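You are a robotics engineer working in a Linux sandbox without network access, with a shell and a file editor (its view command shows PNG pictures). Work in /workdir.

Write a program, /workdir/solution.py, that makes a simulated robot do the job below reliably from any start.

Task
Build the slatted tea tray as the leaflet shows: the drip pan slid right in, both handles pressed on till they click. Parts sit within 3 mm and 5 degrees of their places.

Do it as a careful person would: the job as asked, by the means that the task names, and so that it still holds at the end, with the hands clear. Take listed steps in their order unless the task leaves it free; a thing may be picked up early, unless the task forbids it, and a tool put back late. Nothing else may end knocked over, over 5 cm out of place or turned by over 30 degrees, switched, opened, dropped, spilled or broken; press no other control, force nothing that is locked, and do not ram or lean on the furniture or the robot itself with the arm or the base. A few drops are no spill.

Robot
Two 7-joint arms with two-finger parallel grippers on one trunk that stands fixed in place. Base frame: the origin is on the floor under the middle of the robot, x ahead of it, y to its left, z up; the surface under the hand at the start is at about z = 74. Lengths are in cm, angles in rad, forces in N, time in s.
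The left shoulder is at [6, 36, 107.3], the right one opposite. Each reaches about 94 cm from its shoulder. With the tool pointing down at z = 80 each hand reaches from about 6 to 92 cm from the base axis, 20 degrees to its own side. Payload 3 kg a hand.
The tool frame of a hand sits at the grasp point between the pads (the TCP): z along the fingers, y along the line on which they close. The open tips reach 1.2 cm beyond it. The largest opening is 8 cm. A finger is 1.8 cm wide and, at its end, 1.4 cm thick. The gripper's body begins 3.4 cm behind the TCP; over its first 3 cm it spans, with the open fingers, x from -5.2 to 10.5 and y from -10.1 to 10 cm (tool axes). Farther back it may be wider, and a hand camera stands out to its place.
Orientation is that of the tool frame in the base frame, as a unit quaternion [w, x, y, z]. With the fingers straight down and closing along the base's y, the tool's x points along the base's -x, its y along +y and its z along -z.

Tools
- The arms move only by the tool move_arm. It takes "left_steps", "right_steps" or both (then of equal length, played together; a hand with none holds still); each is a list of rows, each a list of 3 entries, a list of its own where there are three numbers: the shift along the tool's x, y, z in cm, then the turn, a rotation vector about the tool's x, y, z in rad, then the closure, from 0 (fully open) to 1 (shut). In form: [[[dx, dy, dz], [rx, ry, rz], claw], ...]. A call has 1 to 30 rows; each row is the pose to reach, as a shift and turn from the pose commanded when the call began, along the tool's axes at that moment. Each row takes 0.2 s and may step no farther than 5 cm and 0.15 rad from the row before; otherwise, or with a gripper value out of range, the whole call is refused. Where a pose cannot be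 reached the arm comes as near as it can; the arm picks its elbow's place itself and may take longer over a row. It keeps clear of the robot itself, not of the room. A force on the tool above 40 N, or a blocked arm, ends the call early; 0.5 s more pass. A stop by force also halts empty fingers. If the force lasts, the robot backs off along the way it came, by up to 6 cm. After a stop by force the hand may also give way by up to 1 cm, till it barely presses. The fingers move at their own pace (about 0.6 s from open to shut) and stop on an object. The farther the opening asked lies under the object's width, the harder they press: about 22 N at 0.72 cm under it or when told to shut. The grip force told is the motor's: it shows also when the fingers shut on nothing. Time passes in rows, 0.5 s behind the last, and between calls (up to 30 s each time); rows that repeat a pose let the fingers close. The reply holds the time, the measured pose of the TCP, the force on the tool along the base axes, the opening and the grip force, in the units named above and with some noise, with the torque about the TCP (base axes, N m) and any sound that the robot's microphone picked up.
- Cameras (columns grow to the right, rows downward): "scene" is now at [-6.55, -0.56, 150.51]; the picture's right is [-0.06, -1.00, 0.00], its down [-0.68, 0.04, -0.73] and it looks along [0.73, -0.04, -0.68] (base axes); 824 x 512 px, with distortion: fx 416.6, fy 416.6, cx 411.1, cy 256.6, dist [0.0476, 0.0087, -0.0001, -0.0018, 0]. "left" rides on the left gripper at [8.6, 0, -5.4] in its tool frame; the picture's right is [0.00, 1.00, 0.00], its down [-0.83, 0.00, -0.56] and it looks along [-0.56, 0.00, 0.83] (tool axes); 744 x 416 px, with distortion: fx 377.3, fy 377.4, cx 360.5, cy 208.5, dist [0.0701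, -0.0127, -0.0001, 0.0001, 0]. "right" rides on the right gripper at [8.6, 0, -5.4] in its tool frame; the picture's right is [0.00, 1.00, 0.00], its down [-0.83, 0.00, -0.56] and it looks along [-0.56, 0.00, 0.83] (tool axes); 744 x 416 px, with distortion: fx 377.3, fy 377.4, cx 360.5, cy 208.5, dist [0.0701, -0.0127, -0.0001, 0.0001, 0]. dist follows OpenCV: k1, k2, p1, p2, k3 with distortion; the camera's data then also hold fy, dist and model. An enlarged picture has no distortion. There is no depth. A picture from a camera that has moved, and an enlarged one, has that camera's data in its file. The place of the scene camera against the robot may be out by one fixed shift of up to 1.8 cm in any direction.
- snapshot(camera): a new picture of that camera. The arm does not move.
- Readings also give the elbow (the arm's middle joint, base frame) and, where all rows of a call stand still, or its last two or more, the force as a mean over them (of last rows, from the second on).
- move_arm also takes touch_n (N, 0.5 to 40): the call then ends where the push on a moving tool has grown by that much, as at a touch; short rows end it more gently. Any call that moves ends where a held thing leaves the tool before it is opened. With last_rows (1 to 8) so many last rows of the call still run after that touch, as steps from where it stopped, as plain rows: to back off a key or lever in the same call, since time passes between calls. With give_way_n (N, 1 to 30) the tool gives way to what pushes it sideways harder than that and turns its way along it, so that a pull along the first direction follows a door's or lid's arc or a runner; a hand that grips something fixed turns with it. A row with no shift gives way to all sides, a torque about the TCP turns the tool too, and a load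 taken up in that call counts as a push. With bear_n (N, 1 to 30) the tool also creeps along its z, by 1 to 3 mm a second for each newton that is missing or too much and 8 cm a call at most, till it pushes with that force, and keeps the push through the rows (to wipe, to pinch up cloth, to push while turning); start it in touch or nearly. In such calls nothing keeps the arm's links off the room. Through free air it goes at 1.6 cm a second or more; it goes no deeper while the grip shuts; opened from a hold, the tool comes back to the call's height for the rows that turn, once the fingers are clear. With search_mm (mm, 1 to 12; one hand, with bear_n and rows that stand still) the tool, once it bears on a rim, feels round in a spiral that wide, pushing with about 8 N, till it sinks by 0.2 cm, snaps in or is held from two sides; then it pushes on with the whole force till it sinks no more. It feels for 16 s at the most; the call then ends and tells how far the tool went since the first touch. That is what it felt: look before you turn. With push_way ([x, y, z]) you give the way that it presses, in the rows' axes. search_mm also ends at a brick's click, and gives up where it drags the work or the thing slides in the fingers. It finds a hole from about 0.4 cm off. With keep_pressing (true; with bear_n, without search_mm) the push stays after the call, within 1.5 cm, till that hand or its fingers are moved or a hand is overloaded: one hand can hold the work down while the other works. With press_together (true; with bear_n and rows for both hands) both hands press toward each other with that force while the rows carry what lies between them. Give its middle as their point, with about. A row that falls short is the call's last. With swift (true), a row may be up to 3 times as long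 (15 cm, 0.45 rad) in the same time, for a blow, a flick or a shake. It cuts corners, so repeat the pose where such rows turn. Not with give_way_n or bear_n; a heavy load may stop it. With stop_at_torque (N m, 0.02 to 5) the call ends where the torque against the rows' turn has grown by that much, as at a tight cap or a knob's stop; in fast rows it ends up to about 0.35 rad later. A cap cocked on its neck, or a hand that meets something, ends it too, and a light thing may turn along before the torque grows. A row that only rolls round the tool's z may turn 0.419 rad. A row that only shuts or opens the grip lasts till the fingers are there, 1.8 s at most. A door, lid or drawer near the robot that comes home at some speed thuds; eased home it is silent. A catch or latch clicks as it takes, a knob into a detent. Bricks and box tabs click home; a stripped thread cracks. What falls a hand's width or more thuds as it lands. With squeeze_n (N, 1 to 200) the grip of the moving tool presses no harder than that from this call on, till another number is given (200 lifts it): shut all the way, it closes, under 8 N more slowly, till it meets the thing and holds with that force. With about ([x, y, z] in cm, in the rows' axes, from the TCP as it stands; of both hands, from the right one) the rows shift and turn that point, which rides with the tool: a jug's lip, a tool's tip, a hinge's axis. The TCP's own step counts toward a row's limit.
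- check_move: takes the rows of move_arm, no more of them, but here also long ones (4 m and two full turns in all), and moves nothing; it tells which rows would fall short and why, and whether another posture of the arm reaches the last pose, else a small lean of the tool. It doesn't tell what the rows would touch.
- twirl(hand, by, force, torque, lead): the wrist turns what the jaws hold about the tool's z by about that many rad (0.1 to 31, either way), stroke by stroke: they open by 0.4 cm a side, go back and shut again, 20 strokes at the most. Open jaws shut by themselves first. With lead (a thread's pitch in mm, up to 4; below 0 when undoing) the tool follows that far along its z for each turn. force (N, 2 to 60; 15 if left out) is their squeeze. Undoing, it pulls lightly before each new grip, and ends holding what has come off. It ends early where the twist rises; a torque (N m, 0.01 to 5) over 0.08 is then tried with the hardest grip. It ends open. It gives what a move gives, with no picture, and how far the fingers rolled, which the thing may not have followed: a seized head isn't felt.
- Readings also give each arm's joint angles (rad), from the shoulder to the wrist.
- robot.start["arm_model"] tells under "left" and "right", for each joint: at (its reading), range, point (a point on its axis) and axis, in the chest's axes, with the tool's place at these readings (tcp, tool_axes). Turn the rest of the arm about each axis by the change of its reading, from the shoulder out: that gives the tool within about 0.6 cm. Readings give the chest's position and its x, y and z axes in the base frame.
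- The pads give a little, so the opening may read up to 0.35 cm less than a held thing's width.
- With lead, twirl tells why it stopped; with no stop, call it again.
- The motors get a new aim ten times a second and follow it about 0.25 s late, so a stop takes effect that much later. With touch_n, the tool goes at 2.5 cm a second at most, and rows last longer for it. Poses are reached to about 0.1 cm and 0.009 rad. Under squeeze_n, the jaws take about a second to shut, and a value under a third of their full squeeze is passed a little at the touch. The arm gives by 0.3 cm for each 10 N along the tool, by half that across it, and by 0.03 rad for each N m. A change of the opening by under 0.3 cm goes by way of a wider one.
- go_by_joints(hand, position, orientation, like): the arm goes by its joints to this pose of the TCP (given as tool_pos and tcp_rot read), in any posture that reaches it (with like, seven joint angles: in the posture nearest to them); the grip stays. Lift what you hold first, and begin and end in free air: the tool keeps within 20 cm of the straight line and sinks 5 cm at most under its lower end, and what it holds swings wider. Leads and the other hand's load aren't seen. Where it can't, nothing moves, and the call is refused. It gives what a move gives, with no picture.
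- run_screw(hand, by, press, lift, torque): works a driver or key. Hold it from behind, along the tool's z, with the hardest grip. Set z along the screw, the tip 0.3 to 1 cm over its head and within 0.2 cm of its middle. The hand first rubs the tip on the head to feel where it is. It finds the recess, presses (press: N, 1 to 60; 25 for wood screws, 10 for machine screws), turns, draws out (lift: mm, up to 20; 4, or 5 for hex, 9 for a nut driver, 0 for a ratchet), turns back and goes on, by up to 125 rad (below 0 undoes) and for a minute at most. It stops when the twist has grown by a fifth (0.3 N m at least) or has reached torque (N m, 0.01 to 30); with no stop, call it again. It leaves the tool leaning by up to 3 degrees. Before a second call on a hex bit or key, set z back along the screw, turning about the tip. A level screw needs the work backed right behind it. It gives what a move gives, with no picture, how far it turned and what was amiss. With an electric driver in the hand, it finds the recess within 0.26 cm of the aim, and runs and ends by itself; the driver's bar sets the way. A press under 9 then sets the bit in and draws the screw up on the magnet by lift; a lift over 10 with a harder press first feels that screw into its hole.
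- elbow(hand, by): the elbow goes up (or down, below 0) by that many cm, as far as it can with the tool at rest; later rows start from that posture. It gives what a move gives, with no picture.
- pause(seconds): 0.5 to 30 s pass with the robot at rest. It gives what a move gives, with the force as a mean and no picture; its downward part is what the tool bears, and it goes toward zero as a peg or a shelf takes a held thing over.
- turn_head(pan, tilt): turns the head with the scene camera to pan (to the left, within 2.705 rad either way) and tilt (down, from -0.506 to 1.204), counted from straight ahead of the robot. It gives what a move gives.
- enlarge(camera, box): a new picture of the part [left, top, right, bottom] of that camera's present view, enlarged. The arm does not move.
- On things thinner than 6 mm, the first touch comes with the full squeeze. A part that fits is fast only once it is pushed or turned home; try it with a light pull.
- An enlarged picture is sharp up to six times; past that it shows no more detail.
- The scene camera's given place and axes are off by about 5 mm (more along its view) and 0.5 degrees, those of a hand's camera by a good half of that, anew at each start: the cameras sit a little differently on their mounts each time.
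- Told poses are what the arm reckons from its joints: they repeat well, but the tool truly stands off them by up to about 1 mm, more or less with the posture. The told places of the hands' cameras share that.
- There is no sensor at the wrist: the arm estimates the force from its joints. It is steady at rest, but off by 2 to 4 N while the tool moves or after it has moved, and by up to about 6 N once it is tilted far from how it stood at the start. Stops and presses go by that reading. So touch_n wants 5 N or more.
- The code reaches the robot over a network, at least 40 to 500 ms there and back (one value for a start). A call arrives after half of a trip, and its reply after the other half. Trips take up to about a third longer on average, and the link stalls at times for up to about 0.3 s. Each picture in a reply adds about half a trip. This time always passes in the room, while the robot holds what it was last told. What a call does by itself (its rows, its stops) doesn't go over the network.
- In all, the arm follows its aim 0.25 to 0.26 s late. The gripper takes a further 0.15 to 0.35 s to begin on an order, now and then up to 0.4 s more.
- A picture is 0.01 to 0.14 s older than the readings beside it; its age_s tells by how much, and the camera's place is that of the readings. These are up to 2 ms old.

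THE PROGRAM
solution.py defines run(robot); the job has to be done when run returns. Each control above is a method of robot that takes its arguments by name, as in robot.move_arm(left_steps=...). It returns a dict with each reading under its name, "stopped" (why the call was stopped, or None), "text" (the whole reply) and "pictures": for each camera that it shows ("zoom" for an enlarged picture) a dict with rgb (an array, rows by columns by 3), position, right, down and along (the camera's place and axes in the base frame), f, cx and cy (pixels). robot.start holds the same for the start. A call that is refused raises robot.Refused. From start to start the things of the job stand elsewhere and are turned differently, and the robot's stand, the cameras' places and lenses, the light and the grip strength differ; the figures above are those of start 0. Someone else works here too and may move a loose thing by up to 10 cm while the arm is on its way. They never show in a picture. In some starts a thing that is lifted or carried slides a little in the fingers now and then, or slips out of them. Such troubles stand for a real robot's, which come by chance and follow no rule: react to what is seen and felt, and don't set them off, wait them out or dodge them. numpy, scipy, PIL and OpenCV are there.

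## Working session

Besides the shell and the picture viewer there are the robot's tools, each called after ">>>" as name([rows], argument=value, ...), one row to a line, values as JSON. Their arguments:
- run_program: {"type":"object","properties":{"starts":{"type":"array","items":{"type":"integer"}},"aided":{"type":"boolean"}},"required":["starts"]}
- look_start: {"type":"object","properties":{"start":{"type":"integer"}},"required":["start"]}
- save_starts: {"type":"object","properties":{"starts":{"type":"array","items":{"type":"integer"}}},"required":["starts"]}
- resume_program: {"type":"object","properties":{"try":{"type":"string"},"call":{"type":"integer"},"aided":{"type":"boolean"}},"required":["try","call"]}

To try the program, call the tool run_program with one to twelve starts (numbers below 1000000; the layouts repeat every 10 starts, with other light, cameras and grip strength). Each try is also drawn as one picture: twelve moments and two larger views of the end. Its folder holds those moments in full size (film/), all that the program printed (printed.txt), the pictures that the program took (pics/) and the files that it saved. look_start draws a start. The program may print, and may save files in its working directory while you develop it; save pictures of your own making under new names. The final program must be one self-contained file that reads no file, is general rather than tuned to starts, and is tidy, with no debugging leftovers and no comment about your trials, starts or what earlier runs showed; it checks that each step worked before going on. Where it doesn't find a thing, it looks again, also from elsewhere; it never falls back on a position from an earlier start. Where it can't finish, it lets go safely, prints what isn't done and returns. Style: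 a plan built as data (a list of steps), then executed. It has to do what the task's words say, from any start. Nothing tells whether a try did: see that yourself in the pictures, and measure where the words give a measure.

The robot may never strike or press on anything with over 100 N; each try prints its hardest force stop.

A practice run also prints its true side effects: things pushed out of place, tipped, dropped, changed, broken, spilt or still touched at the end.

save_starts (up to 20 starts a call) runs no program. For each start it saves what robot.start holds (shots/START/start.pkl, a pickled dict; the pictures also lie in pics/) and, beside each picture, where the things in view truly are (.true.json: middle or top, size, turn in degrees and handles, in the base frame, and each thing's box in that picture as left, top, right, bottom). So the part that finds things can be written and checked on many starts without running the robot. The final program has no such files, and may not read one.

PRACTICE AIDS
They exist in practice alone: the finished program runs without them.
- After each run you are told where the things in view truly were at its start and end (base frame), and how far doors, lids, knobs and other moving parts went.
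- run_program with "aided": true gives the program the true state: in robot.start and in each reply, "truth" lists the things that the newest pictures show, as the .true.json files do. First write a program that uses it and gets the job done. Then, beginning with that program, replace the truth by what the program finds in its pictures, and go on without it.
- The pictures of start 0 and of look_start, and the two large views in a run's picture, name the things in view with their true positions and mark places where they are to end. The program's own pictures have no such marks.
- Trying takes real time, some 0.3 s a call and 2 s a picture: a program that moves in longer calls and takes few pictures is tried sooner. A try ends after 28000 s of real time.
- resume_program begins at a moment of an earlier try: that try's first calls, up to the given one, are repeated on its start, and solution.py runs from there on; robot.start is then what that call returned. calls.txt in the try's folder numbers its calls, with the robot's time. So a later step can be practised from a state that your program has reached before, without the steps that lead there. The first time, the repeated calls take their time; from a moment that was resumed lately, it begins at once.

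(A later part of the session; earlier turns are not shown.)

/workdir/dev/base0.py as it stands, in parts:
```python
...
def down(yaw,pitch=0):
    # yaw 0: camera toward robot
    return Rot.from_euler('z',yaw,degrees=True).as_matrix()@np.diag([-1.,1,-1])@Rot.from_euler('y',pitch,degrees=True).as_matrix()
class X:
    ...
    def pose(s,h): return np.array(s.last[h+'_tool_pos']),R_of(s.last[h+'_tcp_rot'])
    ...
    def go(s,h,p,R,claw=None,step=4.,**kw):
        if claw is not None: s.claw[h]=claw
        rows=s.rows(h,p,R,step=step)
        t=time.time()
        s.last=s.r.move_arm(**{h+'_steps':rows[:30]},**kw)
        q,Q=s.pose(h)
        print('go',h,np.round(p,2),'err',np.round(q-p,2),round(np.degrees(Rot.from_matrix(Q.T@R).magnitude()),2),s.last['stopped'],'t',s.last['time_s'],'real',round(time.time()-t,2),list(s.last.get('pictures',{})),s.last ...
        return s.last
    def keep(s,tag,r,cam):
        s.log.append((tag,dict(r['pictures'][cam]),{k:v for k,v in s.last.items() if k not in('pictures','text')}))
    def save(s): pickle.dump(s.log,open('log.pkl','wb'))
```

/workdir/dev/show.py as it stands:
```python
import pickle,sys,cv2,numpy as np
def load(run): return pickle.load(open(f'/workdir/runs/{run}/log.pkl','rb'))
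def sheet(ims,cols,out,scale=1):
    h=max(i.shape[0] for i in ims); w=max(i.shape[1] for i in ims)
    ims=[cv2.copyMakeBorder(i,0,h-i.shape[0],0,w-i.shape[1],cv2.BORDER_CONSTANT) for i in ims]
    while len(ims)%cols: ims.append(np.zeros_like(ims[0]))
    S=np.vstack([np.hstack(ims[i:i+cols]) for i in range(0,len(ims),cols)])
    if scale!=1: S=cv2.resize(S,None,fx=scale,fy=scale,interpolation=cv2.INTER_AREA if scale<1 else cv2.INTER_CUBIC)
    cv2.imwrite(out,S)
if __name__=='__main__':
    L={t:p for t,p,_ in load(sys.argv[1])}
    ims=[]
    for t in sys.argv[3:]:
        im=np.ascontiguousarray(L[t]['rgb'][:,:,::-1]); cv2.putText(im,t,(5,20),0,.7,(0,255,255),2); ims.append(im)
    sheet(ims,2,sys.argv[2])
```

View /workdir/pics/a.png

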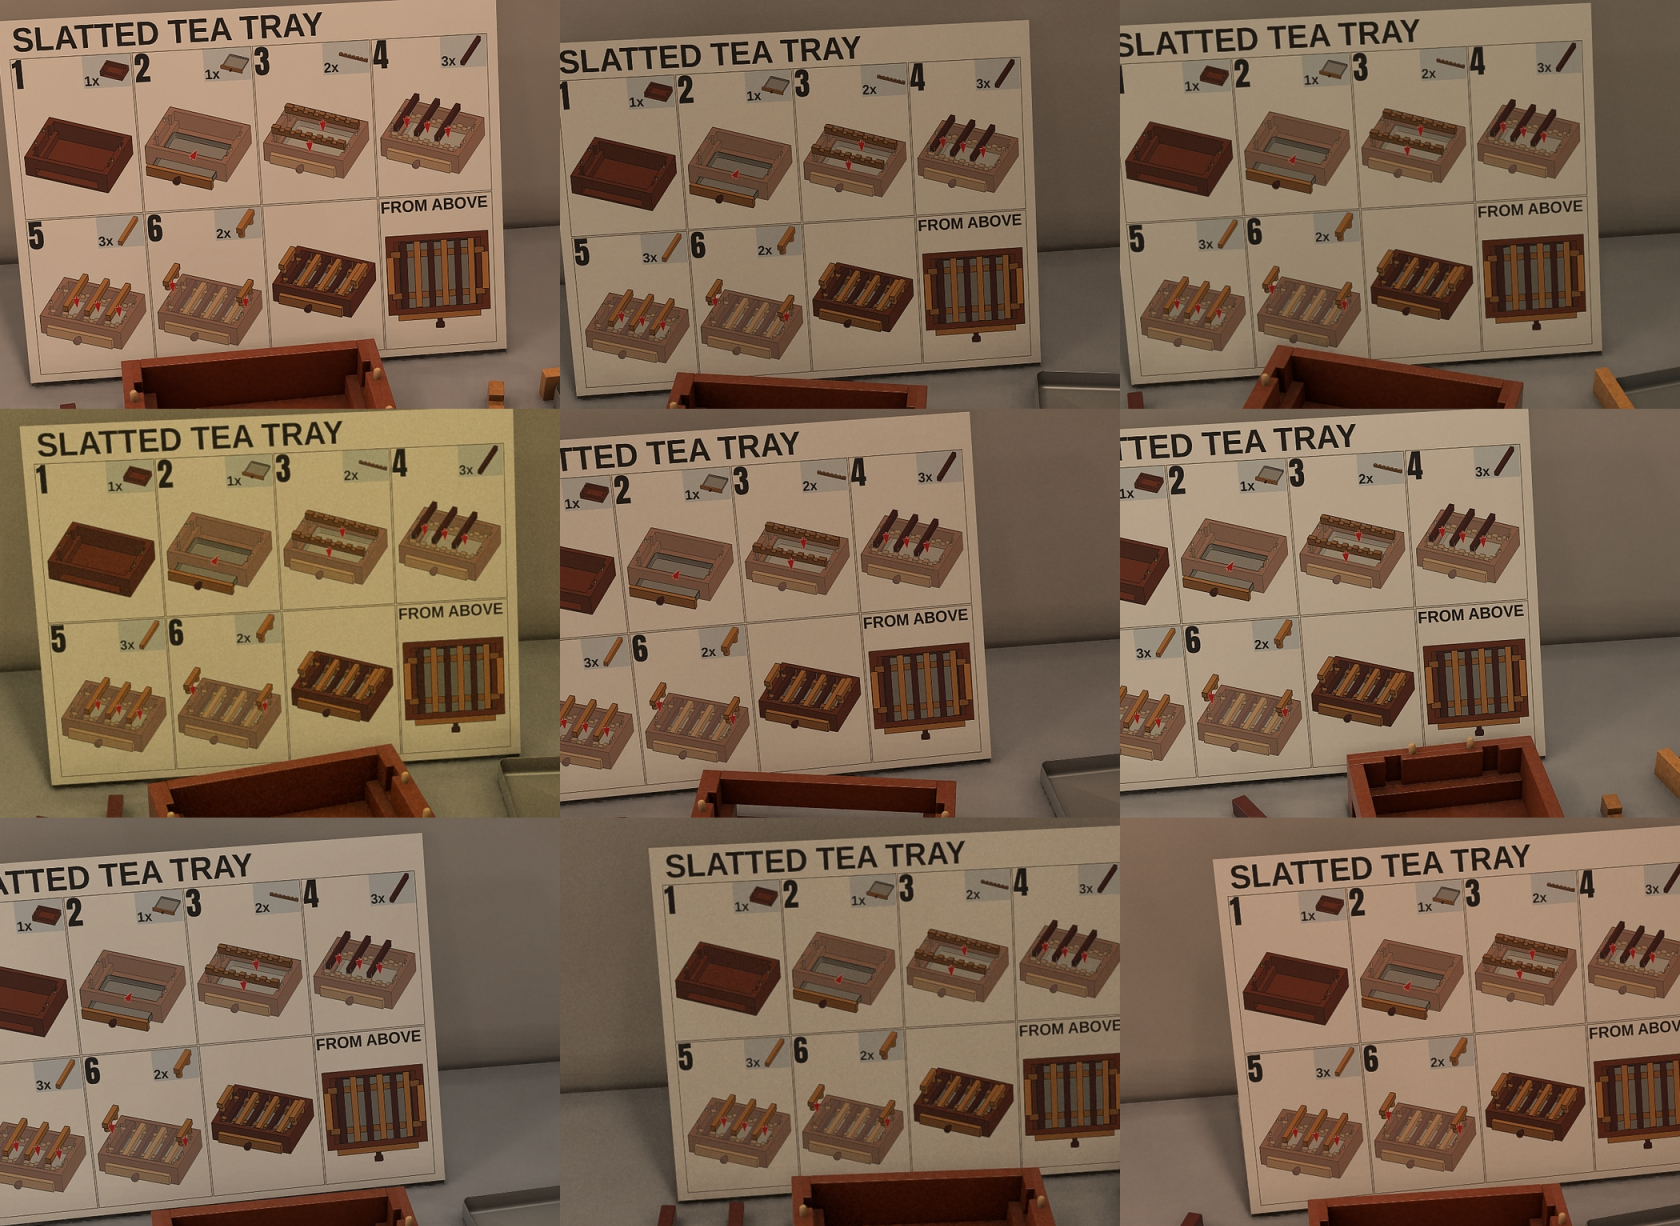

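View /workdir/pics/b.png

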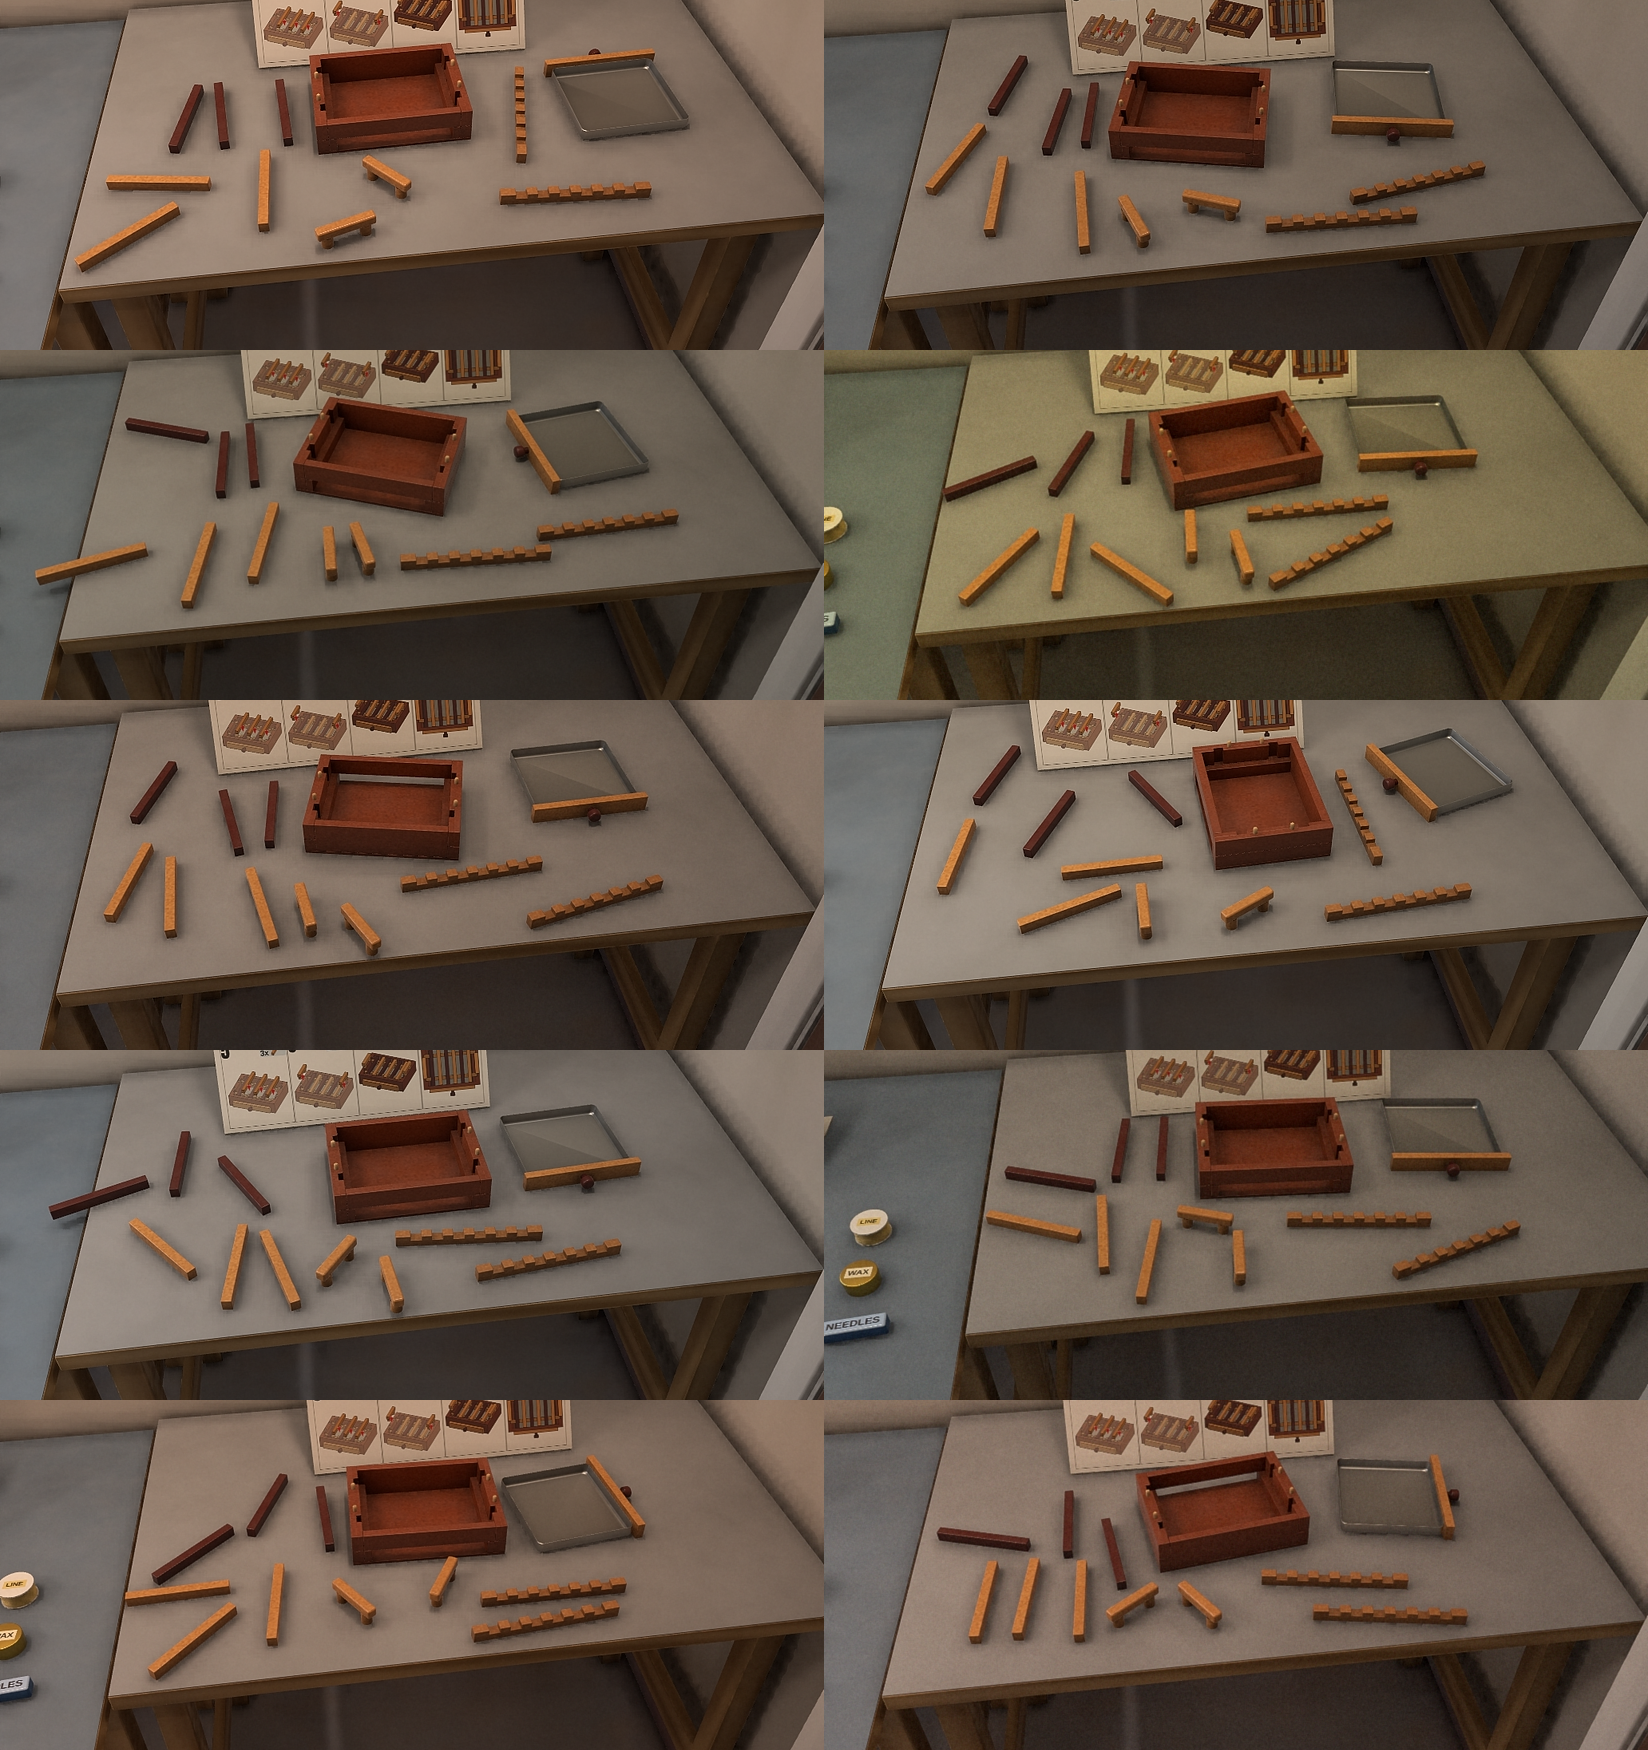

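View /workdir/pics/c.png

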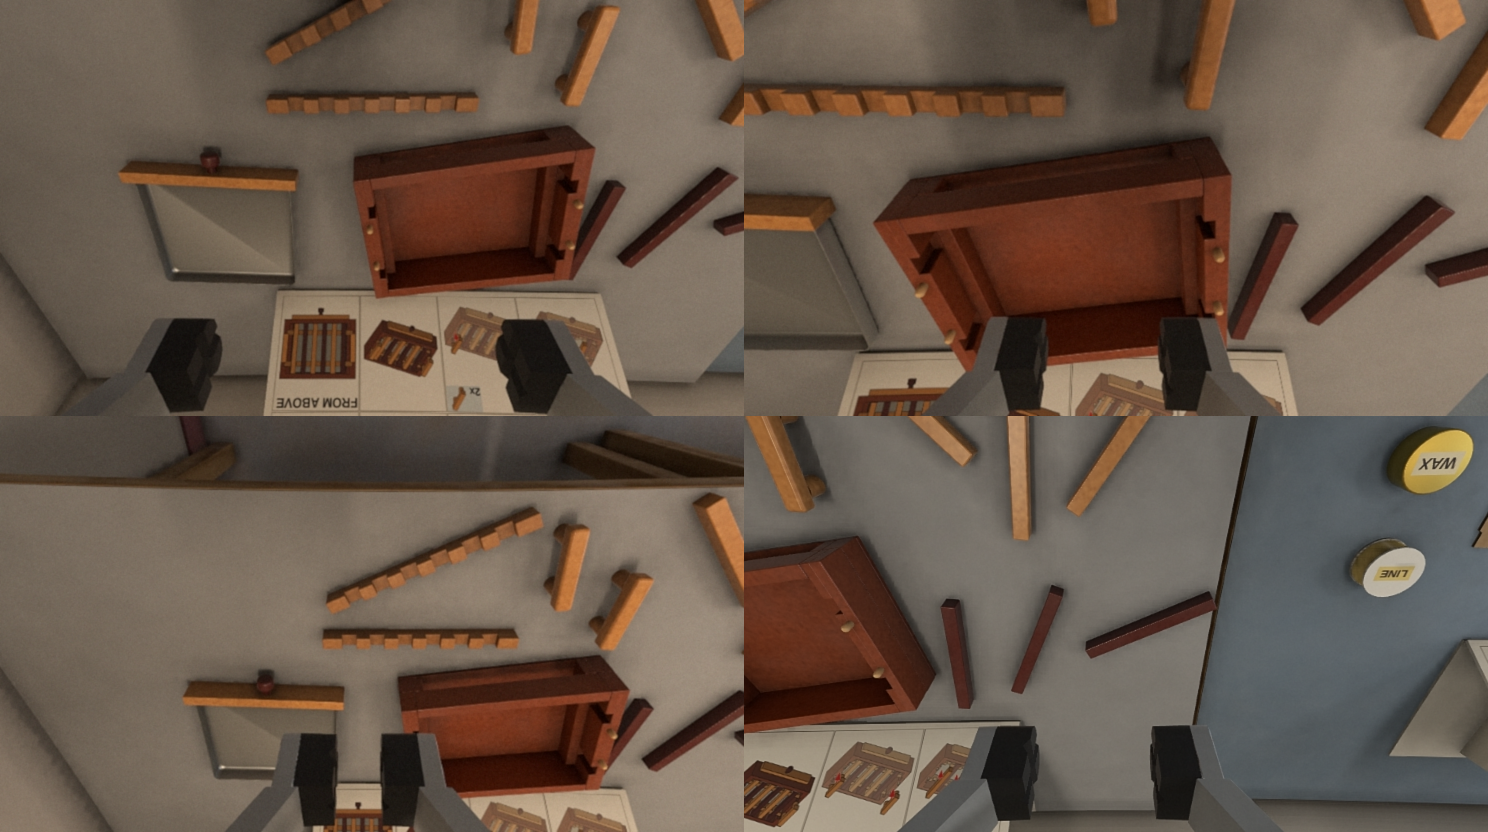

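```bash
cd /workdir; python3 - <<'E'
s=open('dev/base0.py').read()
s=s.replace("print('go',h,","s.say('go',h,").replace("'real',round(time.time()-t,2),list(s.last.get('pictures',{})),","'w',s.last[h+'_gripper_width'],s.last[h+'_finger_force'],s.last[h+'_moment'],")
s+='''    def say(s,*a):
        open('out.txt','a').write(' '.join(str(b) for b in a)+'\\n')
    def grip(s,h,c,**kw):
        s.claw[h]=c; s.last=s.r.move_arm(**{h+'_steps':[[[0,0,0],[0,0,0],c]]},**kw); s.say('grip',c,s.last[h+'_gripper_width'],s.last[h+'_finger_force'],s.last['stopped'],s.last['time_s'],s.last[h+'_tool_pos'])
    def snap(s,tag,cam,box=None):
        r=s.r.snapshot(camera=cam) if box is None else s.r.enlarge(camera=cam,box=box)
        s.keep(tag,r,cam if box is None else 'zoom'); return r
    def truth(s,name):
        r=s.r.snapshot(camera='right'); t=[(a['centre'],a['yaw'],a['tilt']) for a in r['truth'] if a['name']==name]; s.say('truth',name,t); return t
    def pause(s,h='right'):
        s.last=s.r.pause(seconds=.6); s.say('pause',s.last[h+'_force'],s.last[h+'_moment'],s.last[h+'_tool_pos'],s.last[h+'_tcp_rot'])
def U(a): return np.array([np.cos(np.radians(a)),np.sin(np.radians(a)),0])
'''
open('dev/base0.py','w').write(s)
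E
cat dev/base0.py > solution.py; cat >> solution.py <<'E'
def run(robot):
    x=X(robot); h='right'
    x.go('left',[50,38,122],down(0)); x.go('right',[45,-20,100],down(0))
    robot.turn_head(pan=-0.8,tilt=0.3); x.snap('room','scene'); robot.turn_head(pan=-0.13,tilt=0.72)
    x.go(h,[60,-50,90],down(0),claw=.5); x.snap('fing',h,[220,270,500,415])
    x.go(h,[60,-50,90],down(0),claw=.84); x.grip(h,.84); x.snap('fing2',h,[220,270,500,415])
    for p,a in(([72,-15,90],0),([72,-15,88],0),([68,-25,88],60)):
        for k in range(4): x.go(h,p,down(a))
    # frame: centre (80.1,-10.1) yaw 78; its back wall is near the robot
    c=np.array([80.1,-10.1,74]); a=78
    g=c+7.4*U(a+90)
    x.go(h,g+[0,0,12],down(a),claw=.55); x.go(h,g+[0,0,12],down(a))
    x.go(h,g+[0,0,3.6],down(a),touch_n=10); x.pause()
    x.grip(h,1); x.pause(); x.snap('fg',h)
    x.go(h,g+[0,0,8],down(a),step=1); x.pause(); x.snap('fl',h); x.truth('tea tray frame'); x.snap('fs','scene',[330,180,500,300])
    for k in range(1,3):
        b=a+k*35
        x.go(h,c+[-2*k,0,8]+7.4*U(b+90),down(b),step=1)
    x.truth('tea tray frame'); x.snap('fs2','scene',[330,180,500,300])
    x.go(h,c+[-2,0,8]+7.4*U(a+35+90),down(a+35),step=1)
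    x.go(h,c+[0,0,8]+7.4*U(a+90),down(a),step=1)
    x.go(h,c+[0,0,3.6]+7.4*U(a+90),down(a),step=.5)
    x.go(h,c+[0,3,3.6]+7.4*U(a+90),down(a),step=.5); x.truth('tea tray frame')
    x.go(h,c+[0,2,3.6]+7.4*U(a+80),down(a-10),step=.3); x.truth('tea tray frame')
    x.grip(h,.55); p,R=x.pose(h); x.go(h,p+[0,0,9],R)
    # pan
    c=np.array([83.4,-39.3,74]); a=-88
    g=c-6.3*U(a+90)+2.2*U(a)
    x.go(h,g+[0,0,12],down(a+180)); x.go(h,g+[0,0,12],down(a+180)); x.go(h,g+[0,0,1.7],down(a+180),touch_n=10); x.pause()
    x.grip(h,1); x.snap('pg',h)
    x.go(h,g+[0,0,6],down(a+180),step=1); x.pause(); x.snap('pl',h); x.truth('drip pan'); x.snap('ps','scene',[420,180,590,300])
    x.go(h,g+[0,0,1.7],down(a+180),step=1); x.grip(h,.55); x.go(h,g+[0,0,12],down(a+180))
    x.save()
E
```

```text
(no output)
```

>>> run_program(starts=[4], aided=true)

```text
start 4: the program ran to its end; ended at 80 s after 61 calls; force stops 0; side effects: none; picture: runs/005_start4/film.png
truly, at the start (base frame, cm): tea tray frame middle [80.1, -10.1, 77.1], turned 78.0 degrees; drip pan middle [83.4, -39.3, 75.3], turned -88.0 degrees; notched bearer middle [59.4, -34.8, 74.9], turned -77.0 degrees; notched bearer middle [66.4, -19.9, 74.9], turned -85.0 degrees; dark slat middle [82.7, 6.5, 74.8], turned -94.0 degrees; pale slat middle [64.5, 8.0, 74.8], turned -77.0 degrees; dark slat middle [81.7, 12.3, 74.8], turned -79.0 degrees; pale slat middle [67.9, 19.7, 74.8], turned -86.0 degrees; dark slat middle [90.2, 23.9, 74.8], turned 71.0 degrees; pale slat middle [71.4, 25.3, 74.8], turned -105.0 degrees; tray handle middle [62.2, 2.3, 75.5], turned -80.0 degrees; tray handle middle [58.1, -4.2, 75.5], turned 117.0 degrees; wax tin middle [66.0, 46.5, 73.0], turned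 -90.0 degrees; needle case middle [58.0, 45.5, 72.9], turned -85.0 degrees; reel middle [75.0, 47.0, 73.2], turned -90.0 degrees
truly, at the end (base frame, cm): tea tray frame middle [80.1, -8.1, 77.1], turned 68.0 degrees; drip pan middle [83.5, -39.1, 75.3], turned -88.0 degrees; notched bearer middle [59.4, -34.8, 74.9], turned -77.0 degrees; notched bearer middle [66.4, -19.9, 74.9], turned -85.0 degrees; dark slat middle [82.7, 6.5, 74.8], turned -94.0 degrees; pale slat middle [64.5, 8.0, 74.8], turned -77.0 degrees; dark slat middle [81.7, 12.3, 74.8], turned -79.0 degrees; pale slat middle [67.9, 19.7, 74.8], turned -86.0 degrees; dark slat middle [90.2, 23.9, 74.8], turned 71.0 degrees; pale slat middle [71.4, 25.3, 74.8], turned -105.0 degrees; tray handle middle [62.2, 2.3, 75.5], turned -80.0 degrees; tray handle middle [58.1, -4.2, 75.5], turned 117.0 degrees; tray leaflet middle [103.7, -6.1, 87.3], turned -88.0 degrees
```

```bash
cd /workdir; sed -E 's/\[[-0-9., ]{40,}\]//' runs/005_start4/out.txt; python3 dev/show.py 005_start4 pics/a.png room fing fing2 fl fs pl
```

```text
go left [ 50  38 122] err [ 0.03  0.   -0.05] 0.26 None t 2.1 w 7.99 0.1 [0.12, -0.2, 0.04]  [-1.0, -0.1, -0.4]
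go right [ 45 -20 100] err [-0.1  -0.02  0.05] 0.23 None t 3.8 w 7.99 0.0 [-0.07, -0.13, -0.1]  [-1.2, 0.6, 0.5]
go right [ 60 -50  90] err [-0.01 -0.02 -0.12] 0.28 None t 10.2 w 4.0 0.0 [-0.05, -0.2, -0.03]  [-1.6, 0.8, -0.6]
go right [ 60 -50  90] err [-0.02  0.05  0.01] 0.0 None t 12.0 w 1.29 0.0 [0.07, -0.12, 0.01]  [-0.4, -0.7, -0.3]
grip 0.84 1.29 0.0 None 12.9 [59.98, -49.95, 90.0]
go right [ 72 -15  90] err [ 0.15 -0.02 -0.18] 0.4 None t 16.0 w 1.29 0.1 [-0.03, -0.06, -0.04]  [0.0, -0.3, 0.7]
go right [ 72 -15  90] err [ 0.01 -0.05  0.03] 0.2 None t 17.0 w 1.29 0.0 [-0.09, -0.04, -0.03]  [-0.1, -0.2, 0.9]
go right [ 72 -15  90] err [-0.09  0.08  0.  ] 0.69 None t 17.9 w 1.29 0.0 [-0.06, -0.07, -0.11]  [-0.8, -0.2, 0.3]
go right [ 72 -15  90] err [ 0.02 -0.05  0.01] 0.51 None t 18.9 w 1.29 0.2 [-0.1, -0.03, -0.09]  [-0.2, 1.0, 0.0]
go right [ 72 -15  88] err [ 0.04 -0.02  0.03] 0.26 None t 19.9 w 1.29 0.0 [0.18, 0.1, -0.05]  [1.8, -1.1, -0.5]
go right [ 72 -15  88] err [ 0.01 -0.01 -0.02] 0.49 None t 20.8 w 1.29 0.0 [0.16, 0.1, -0.02]  [0.9, -0.7, 1.0]
go right [ 72 -15  88] err [ 0.01 -0.01 -0.02] 0.28 None t 21.8 w 1.29 0.1 [0.03, 0.09, 0.01]  [1.0, 0.1, -0.3]
go right [ 72 -15  88] err [ 0.01 -0.02 -0.02] 0.2 None t 22.7 w 1.29 0.1 [0.0, 0.07, 0.0]  [1.1, 0.4, -0.3]
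go right [ 68 -25  88] err [-0.04  0.02 -0.06] 0.41 None t 25.1 w 1.29 0.1 [-0.06, -0.13, -0.13]  [-0.4, 0.9, -0.2]
go right [ 68 -25  88] err [-0.01  0.02  0.05] 0.32 None t 26.0 w 1.29 0.0 [-0.11, -0.11, -0.15]  [-0.8, 0.8, 0.8]
go right [ 68 -25  88] err [-0.04  0.05 -0.07] 0.16 None t 27.0 w 1.29 0.0 [-0.08, 0.01, -0.04]  [-0.6, 0.3, 1.1]
go right [ 68 -25  88] err [ 0.09 -0.09  0.04] 0.11 None t 27.9 w 1.29 0.0 [-0.24, -0.04, -0.08]  [-1.5, 1.9, 0.6]
go right [72.86 -8.56 86.  ] err [-0.03  0.03 -0.06] 0.41 None t 29.6 w 3.59 0.0 [0.17, -0.06, -0.04]  [-0.3, -1.5, -1.0]
go right [72.86 -8.56 86.  ] err [ 0.07 -0.01  0.07] 0.13 None t 30.6 w 3.59 0.2 [0.04, 0.0, -0.03]  [-0.1, -0.9, -0.5]
go right [72.86 -8.56 77.6 ] err [-0.    0.04  0.03] 0.13 None t 34.7 w 3.59 0.1 [-0.02, -0.09, -0.01]  [0.1, -0.6, -0.1]
pause [0.9, -0.7, 0.8] [0.04, 0.02, -0.02] [72.86, -8.52, 77.61] [-0.001, -0.63, 0.777, 0.0]
grip 1 1.18 19.7 None 37.4 [72.86, -8.52, 77.62]
pause [-0.4, -0.2, 0.5] [0.01, 0.02, -0.16] [72.86, -8.53, 77.62] [0.003, -0.629, 0.777, 0.002]
go right [72.86 -8.56 82.  ] err [-0.06  0.03 -0.06] 0.33 None t 40.8 w 1.18 19.7 [0.04, 0.34, 0.06]  [1.1, 0.4, -5.3]
pause [0.6, 0.8, -4.0] [0.03, 0.3, 0.06] [72.83, -8.57, 81.95] [0.001, -0.63, 0.777, -0.001]
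truth tea tray frame [([80.1, -10.1, 81.4], 78.0, 0)]
go right [ 71.29 -12.99  82.  ] err [0.06 0.03 0.01] 0.58 None t 45.2 w 1.18 19.8 [0.03, 0.25, -0.05]  [0.2, -0.6, -4.3]
go right [ 72.18 -16.38  82.  ] err [-0.02 -0.03  0.  ] 0.17 None t 46.9 w 1.18 19.9 [-0.3, 0.1, 0.0]  [-0.6, 1.0, -4.8]
truth tea tray frame [([76.1, -10.2, 81.5], 148.0, 0)]
go right [ 71.29 -12.99  82.  ] err [-0.04  0.01  0.03] 0.52 None t 49.6 w 1.18 20.2 [-0.12, 0.22, -0.05]  [0.4, 0.4, -3.5]
go right [72.86 -8.56 82.  ] err [-0.01  0.07 -0.08] 0.41 None t 51.4 w 1.18 20.0 [0.09, 0.19, -0.05]  [-0.2, 0.2, -4.8]
go right [72.86 -8.56 77.6 ] err [ 0.05 -0.06  0.08] 0.21 None t 53.9 w 1.18 20.0 [-0.07, 0.11, -0.02]  [-0.8, 1.5, -2.3]
go right [72.86 -5.56 77.6 ] err [0.03 0.03 0.03] 0.15 None t 56.2 w 1.18 20.4 [0.13, -0.12, 0.01]  [-1.3, 0.3, -3.6]
truth tea tray frame [([80.1, -7.1, 77.1], 78.0, 0)]
go right [73.24 -5.33 77.6 ] err [-0.05  0.01  0.02] 0.16 None t 57.7 w 1.18 20.3 [-0.01, -0.07, -0.03]  [-1.2, 0.6, 1.3]
truth tea tray frame [([80.1, -8.1, 77.1], 68.0, 0)]
grip 0.55 3.59 0.1 None 59.4 [73.2, -5.29, 77.51]
go right [73.2  -5.29 86.51] err [ 0.01 -0.08  0.04] 0.0 None t 60.8 w 3.59 0.1 [0.14, -0.25, -0.08]  [-1.4, -0.3, -1.1]
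go right [ 77.18 -41.72  86.  ] err [-0.14  0.01 -0.2 ] 0.46 None t 63.5 w 3.59 0.0 [-0.03, -0.13, -0.13]  [-0.7, 0.3, 0.3]
go right [ 77.18 -41.72  86.  ] err [ 0.1  -0.04  0.01] 0.27 None t 64.5 w 3.59 0.2 [0.06, -0.06, -0.07]  [0.4, -0.8, 0.4]
go right [ 77.18 -41.72  75.7 ] err [0.03 0.04 0.32] 0.26 None t 69.4 w 3.59 0.0 [-0.12, 0.1, -0.03]  [2.1, 1.1, 0.2]
pause [-0.8, 1.1, 0.5] [-0.07, -0.11, 0.04] [77.06, -41.58, 75.78] [0.0, 0.72, -0.694, 0.001]
grip 1 1.18 20.1 None 72.5 [77.14, -41.63, 75.86]
go right [ 77.18 -41.72  80.  ] err [-0.08  0.21 -4.15] 0.37 stopped in row 2 (right hand): the arm was blocked (forearm on something outside); the commanded pose is now the measured one t 73.9 w 1.18 19.5 [0.08, -0.01, -0.02]  [-2.0, -1.7, 2.8]
pause [-2.3, -1.7, 3.1] [0.21, -0.01, 0.0] [77.11, -41.48, 75.85] [0.001, 0.721, -0.693, 0.002]
truth drip pan [([83.3, -39.1, 75.3], -88.0, 0)]
go right [ 77.18 -41.72  75.7 ] err [0.05 0.17 0.16] 0.37 None t 77.5 w 1.18 19.7 [-0.11, 0.07, 0.0]  [0.7, -2.0, 4.6]
grip 0.55 3.59 0.1 None 79.3 [77.25, -41.48, 75.83]
go right [ 77.18 -41.72  86.  ] err [  0.06   0.32 -10.14] 0.5 stopped in row 2 (right hand): the arm was blocked; the commanded pose is now the measured one t 80.3 w 3.59 0.1 [0.15, 0.16, 0.03]  [2.1, -0.7, -0.8]
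```

View /workdir/pics/a.png

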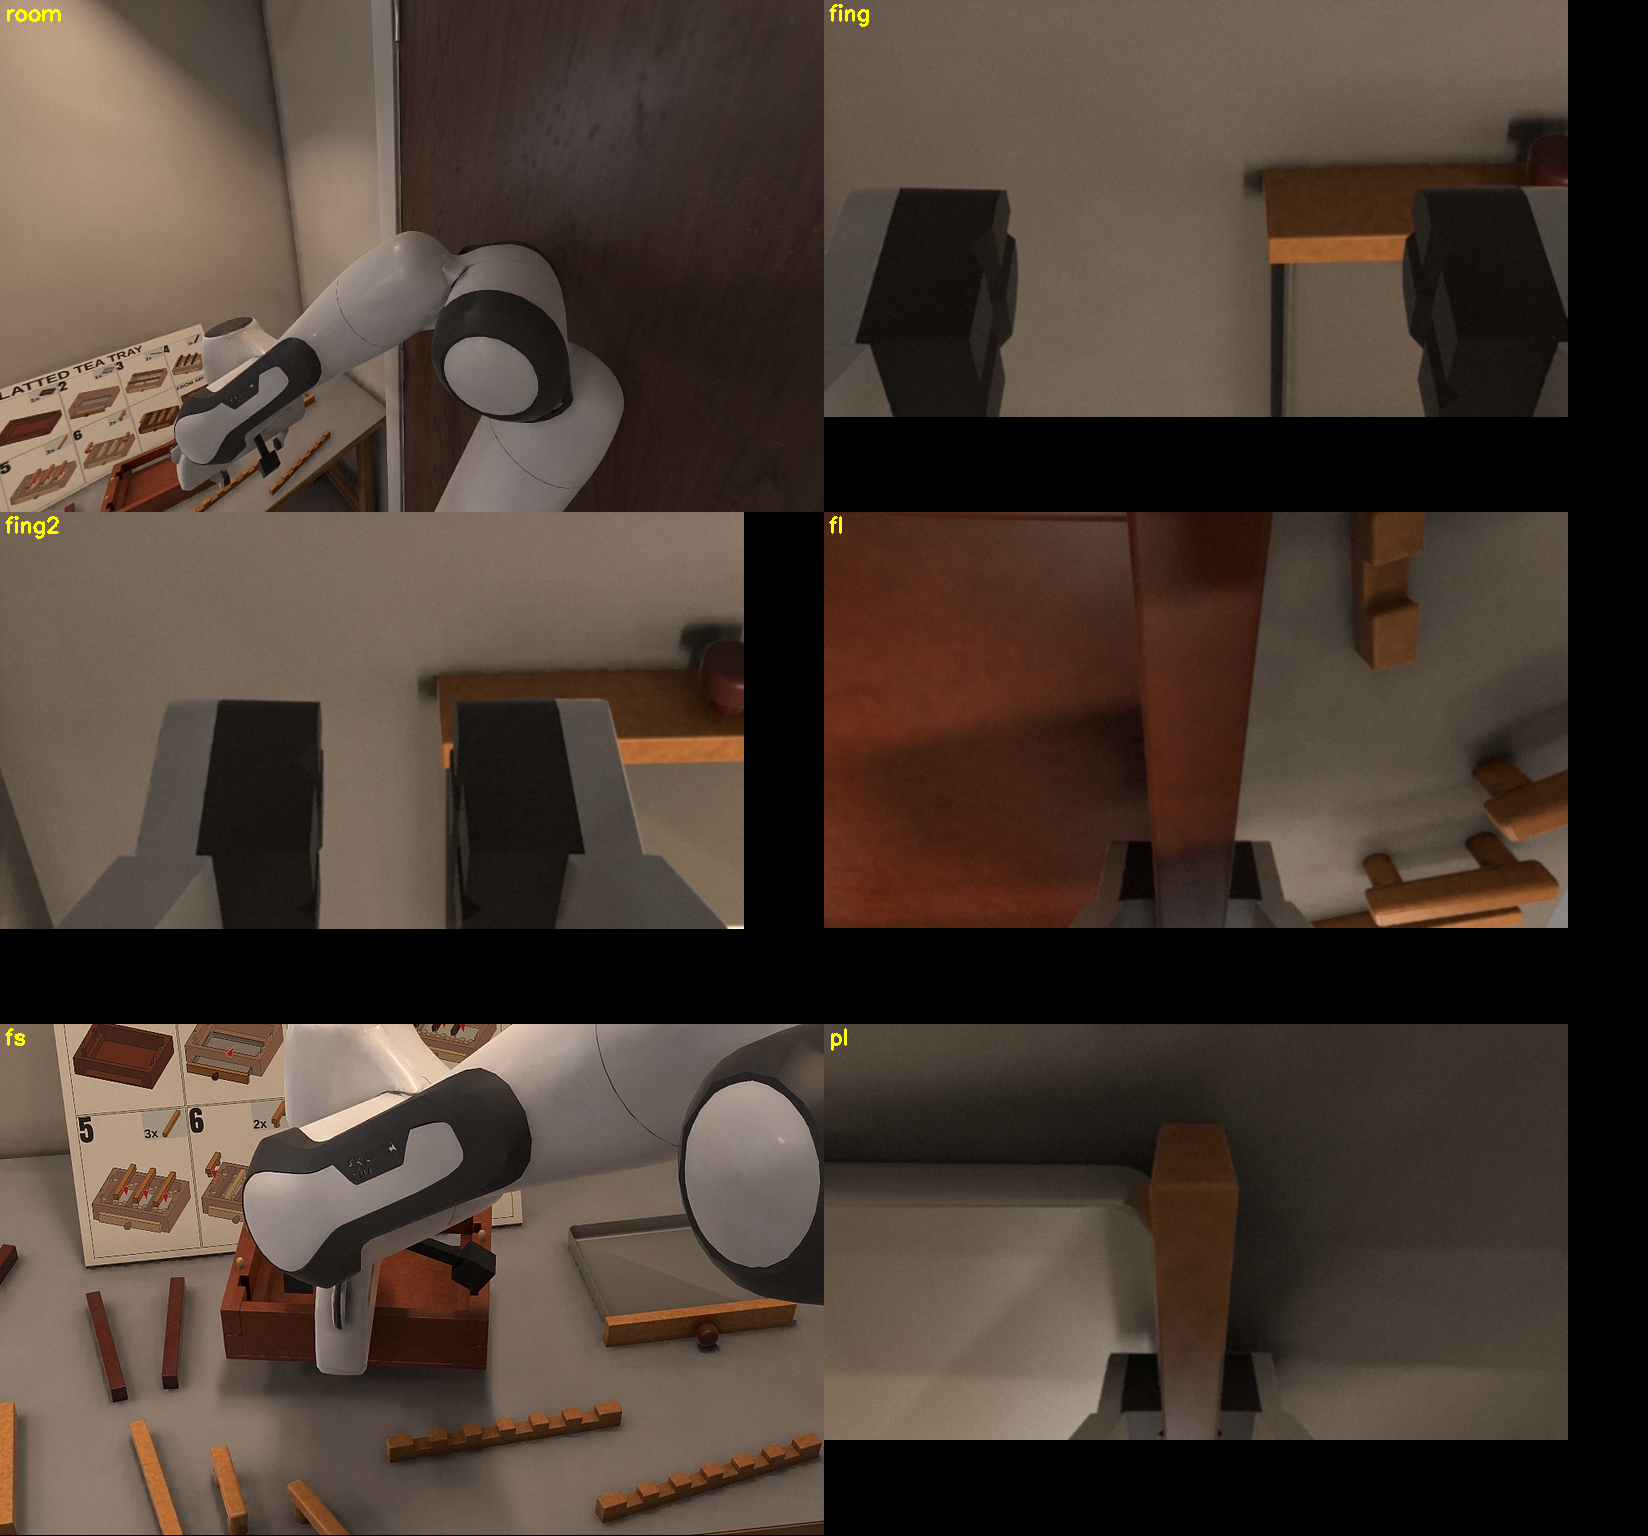

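```bash
cd /workdir; grep -E "blocked|75.7" runs/005_start4/out.txt | cut -c1-330; python3 - <<'E'
import pickle,cv2,numpy as np,sys
sys.path.insert(0,'dev')
from show import *
def pl(p,u,v,z):
    K=np.array([[p['f'],0,p['cx']],[0,p['f'],p['cy']],[0,0,1]]);x=cv2.undistortPoints(np.array([[[u,v]]],float),K,p.get('dist'))[0,0]
    d=p['along']+x[0]*p['right']+x[1]*p['down'];return (p['position']+d*(z-p['position'][2])/d[2]).round(1)
p=pickle.load(open('shots/0/start.pkl','rb'))['pictures']['scene']
for q in((564,482),(578,490),(600,490)): print(q,pl(p,*q,0))
for q in((667,302),(255,321),(597,178),(300,175)): print('table',pl(p,*q,74))
for s in range(10):
    L={t:p for t,p,_ in load(f'004_start{s}')}
    cv2.imwrite(f'pics/s{s}.png',L['scene']['rgb'][:,:,::-1])
sheet([cv2.imread(f'pics/s{s}.png') for s in (4,7)],2,'pics/a.png')
L={t:p for t,p,_ in load('005_start4')};p=L['room']
for q in((374,30),(397,30),(402,30),(386,480),(403,500)): print(q,[pl(p,*q,z) for z in((160,) if q[1]<100 else (70,40))])
E
ls runs/005_start4/film
```

```text
go right [ 77.18 -41.72  75.7 ] err [0.03 0.04 0.32] 0.26 None t 69.4 w 3.59 0.0 [-0.12, 0.1, -0.03] [-0.25, 0.962, 0.211, 1.442, -0.251, 0.763, -1.55] [2.1, 1.1, 0.2]
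pause [-0.8, 1.1, 0.5] [-0.07, -0.11, 0.04] [77.06, -41.58, 75.78] [0.0, 0.72, -0.694, 0.001]
go right [ 77.18 -41.72  80.  ] err [-0.08  0.21 -4.15] 0.37 stopped in row 2 (right hand): the arm was blocked (forearm on something outside); the commanded pose is now the measured one t 73.9 w 1.18 19.5 [0.08, -0.01, -0.02] [-0.248, 0.96, 0.209, 1.449, -0.255, 0.757, -1.548] [-2.0, -1.7, 2.8]
go right [ 77.18 -41.72  75.7 ] err [0.05 0.17 0.16] 0.37 None t 77.5 w 1.18 19.7 [-0.11, 0.07, 0.0] [-0.248, 0.963, 0.211, 1.44, -0.255, 0.763, -1.553] [0.7, -2.0, 4.6]
go right [ 77.18 -41.72  86.  ] err [  0.06   0.32 -10.14] 0.5 stopped in row 2 (right hand): the arm was blocked; the commanded pose is now the measured one t 80.3 w 3.59 0.1 [0.15, 0.16, 0.03] [-0.246, 0.962, 0.211, 1.442, -0.255, 0.763, -1.552] [2.1, -0.7, -0.8]
(564, 482) [ 42.3 -54.1   0. ]
(578, 490) [ 39.8 -57.8   0. ]
(600, 490) [ 39.5 -64.9   0. ]
table [ 56. -65.  74.]
table [55.6 31.7 74. ]
table [110.  -69.2  74. ]
table [117.6  30.   74. ]
(374, 30) [array([  2.2, -17.1, 160. ])]
(397, 30) [array([  1.5, -17.7, 160. ])]
(402, 30) [array([  1.4, -17.8, 160. ])]
(386, 480) [array([ 42.1, -50.2,  70. ]), array([ 59.8, -64.9,  40. ])]
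(403, 500) [array([ 35. , -49.9,  70. ]), array([ 50.3, -64.6,  40. ])]
00_0s.png
01_6s.png
02_12s.png
03_18s.png
04_25s.png
05_36s.png
06_42s.png
07_54s.png
08_59s.png
09_64s.png
10_76s.png
11_80s.png
```

View /workdir/pics/a.png

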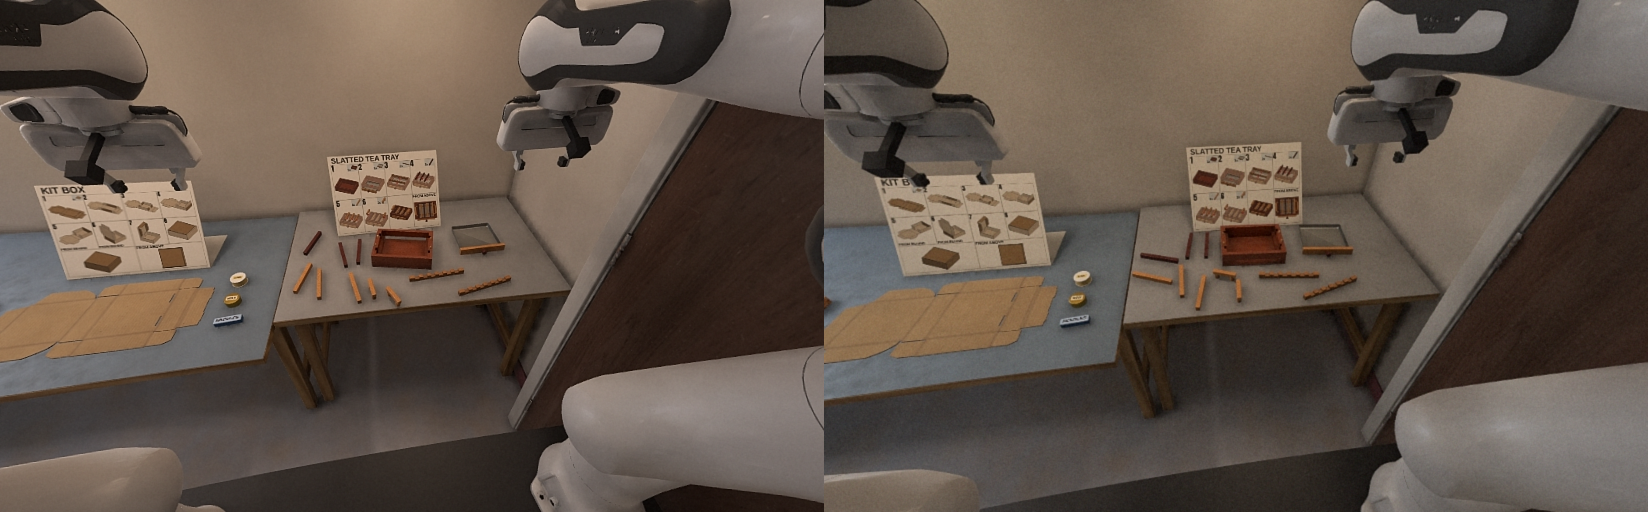

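```bash
cd /workdir; cat >> dev/base0.py <<'E'
class Kin:
    def __init__(s,m,chest):
        s.q0=np.array(m['at']);s.rng=np.array(m['range']);s.pt=np.array(m['point'])+chest;s.ax=np.array(m['axis']);s.ax/=np.linalg.norm(s.ax,axis=1,keepdims=True)
        s.tcp=np.array(m['tcp'])+chest;s.R=Rot.from_matrix(np.array(m['tool_axes']).T).as_matrix()
    def fk(s,q):
        Rs=Rot.from_rotvec(s.ax*(q-s.q0)[:,None]).as_matrix();R=np.eye(3);t=np.zeros(3);P=[];A=[]
        for i in range(7):
            P.append(R@s.pt[i]+t);A.append(R@s.ax[i]);t=t+R@(s.pt[i]-Rs[i]@s.pt[i]);R=R@Rs[i]
        return R@s.tcp+t,R@s.R,np.array(P),np.array(A)
    def ik(s,p,R,q,j1):
        q=np.array(q,float)
        for it in range(60):
            q[0]+=np.clip(j1-q[0],-.1,.1)
            t,Q,P,A=s.fk(q);e=np.r_[(p-t)/30,Rot.from_matrix(R@Q.T).as_rotvec()];J=np.r_[np.cross(A,t-P).T/30,A.T][:,1:]
            d=np.linalg.solve(J.T@J+1e-3*np.eye(6),J.T@e);q[1:]+=d*min(1,.3/np.abs(d).max());q=np.clip(q,s.rng[:,0],s.rng[:,1])
        return q,np.linalg.norm(e),P
def quat(R): q=Rot.from_matrix(R).as_quat(); return [q[3],q[0],q[1],q[2]]
E
cat dev/base0.py > solution.py; cat >> solution.py <<'E'
def run(robot):
    x=X(robot); h='right'
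    K=Kin(robot.start['arm_model'][h],np.array(robot.start['chest position']))
    x.go('left',[50,38,122],down(0)); x.go('right',[65,-25,90],down(0))
    def el(): x.say('   elbow',x.last['right_elbow'],x.last['right_joint angles'])
    el()
    q,e,P=K.ik(np.array([65,-25,90.]),down(0),x.last['right_joint angles'],.75); x.say(q.round(2),e,P[3].round(1))
    x.last=robot.go_by_joints(hand=h,position=[65,-25,90],orientation=quat(down(0)),like=q.tolist()); el()
    for p,a in(([77,-41,86],92),([77,-41,79],92),([84,-43,82],92),([80,-45,82],0),([60,-42,82],90),([60,-15,82],90),([75,-5,88],0),([77,-41,82],92)):
        x.go(h,p,down(a)); el()
    x.go(h,[73,-15,88],down(0))
    # fine positioning, commanded pose known
    def st(d,rv,n=1,tag=''):
        p0,R0=x.pose(h)
        x.last=robot.move_arm(right_steps=[[(np.array(d)*min(1,(k+1)/n)).tolist(),np.radians(np.array(rv)*min(1,(k+1)/n)).tolist(),0] for k in range(n)])
        p,R=x.pose(h); x.say('st',d,rv,n,'->',(R0.T@(p-p0)).round(2),np.degrees(Rot.from_matrix(R0.T@R).as_rotvec()).round(2))
    for k in range(2): st([0,0,0],[0,0,0])
    for d in([.03,0,0],[.03,0,0],[.03,0,0],[-.03,0,0],[-.03,0,0],[0,.03,0],[0,.03,0],[0,.03,0],[0,-.03,0],[0,-.03,0],[0,0,.1],[0,0,.1],[0,0,.3],[0,0,.3],[0,0,-.3],[0,0,-.3]): st(d,[0,0,0])
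    for r in(.15,.15,.15,.15,-.15,-.15,-.15,-.15): st([0,0,0],[0,0,r])
    for d in(1,1,-1,-1): st([0,0,d],[0,0,0],5)
    c=np.array([80.1,-10.1,74]); a=78
    g=c+7.4*U(a+90)
    x.go(h,g+[0,0,12],down(a),claw=.55); x.go(h,g+[0,0,3.6],down(a),step=2); x.grip(h,1); x.go(h,g+[0,0,8],down(a),step=1)
    c=np.array([81,-17.5,74])
    x.go(h,c+[0,0,8]+7.4*U(a+90),down(a),step=1);a+=90
    x.go(h,c+[0,0,8]+7.4*U(a+90),down(a),step=1);x.go(h,c+[0,0,3.6]+7.4*U(a+90),down(a),step=.5)
    x.grip(h,.55); p,R=x.pose(h); x.go(h,p+[0,0,9],R)
    x.save()
E
```

```text
(no output)
```

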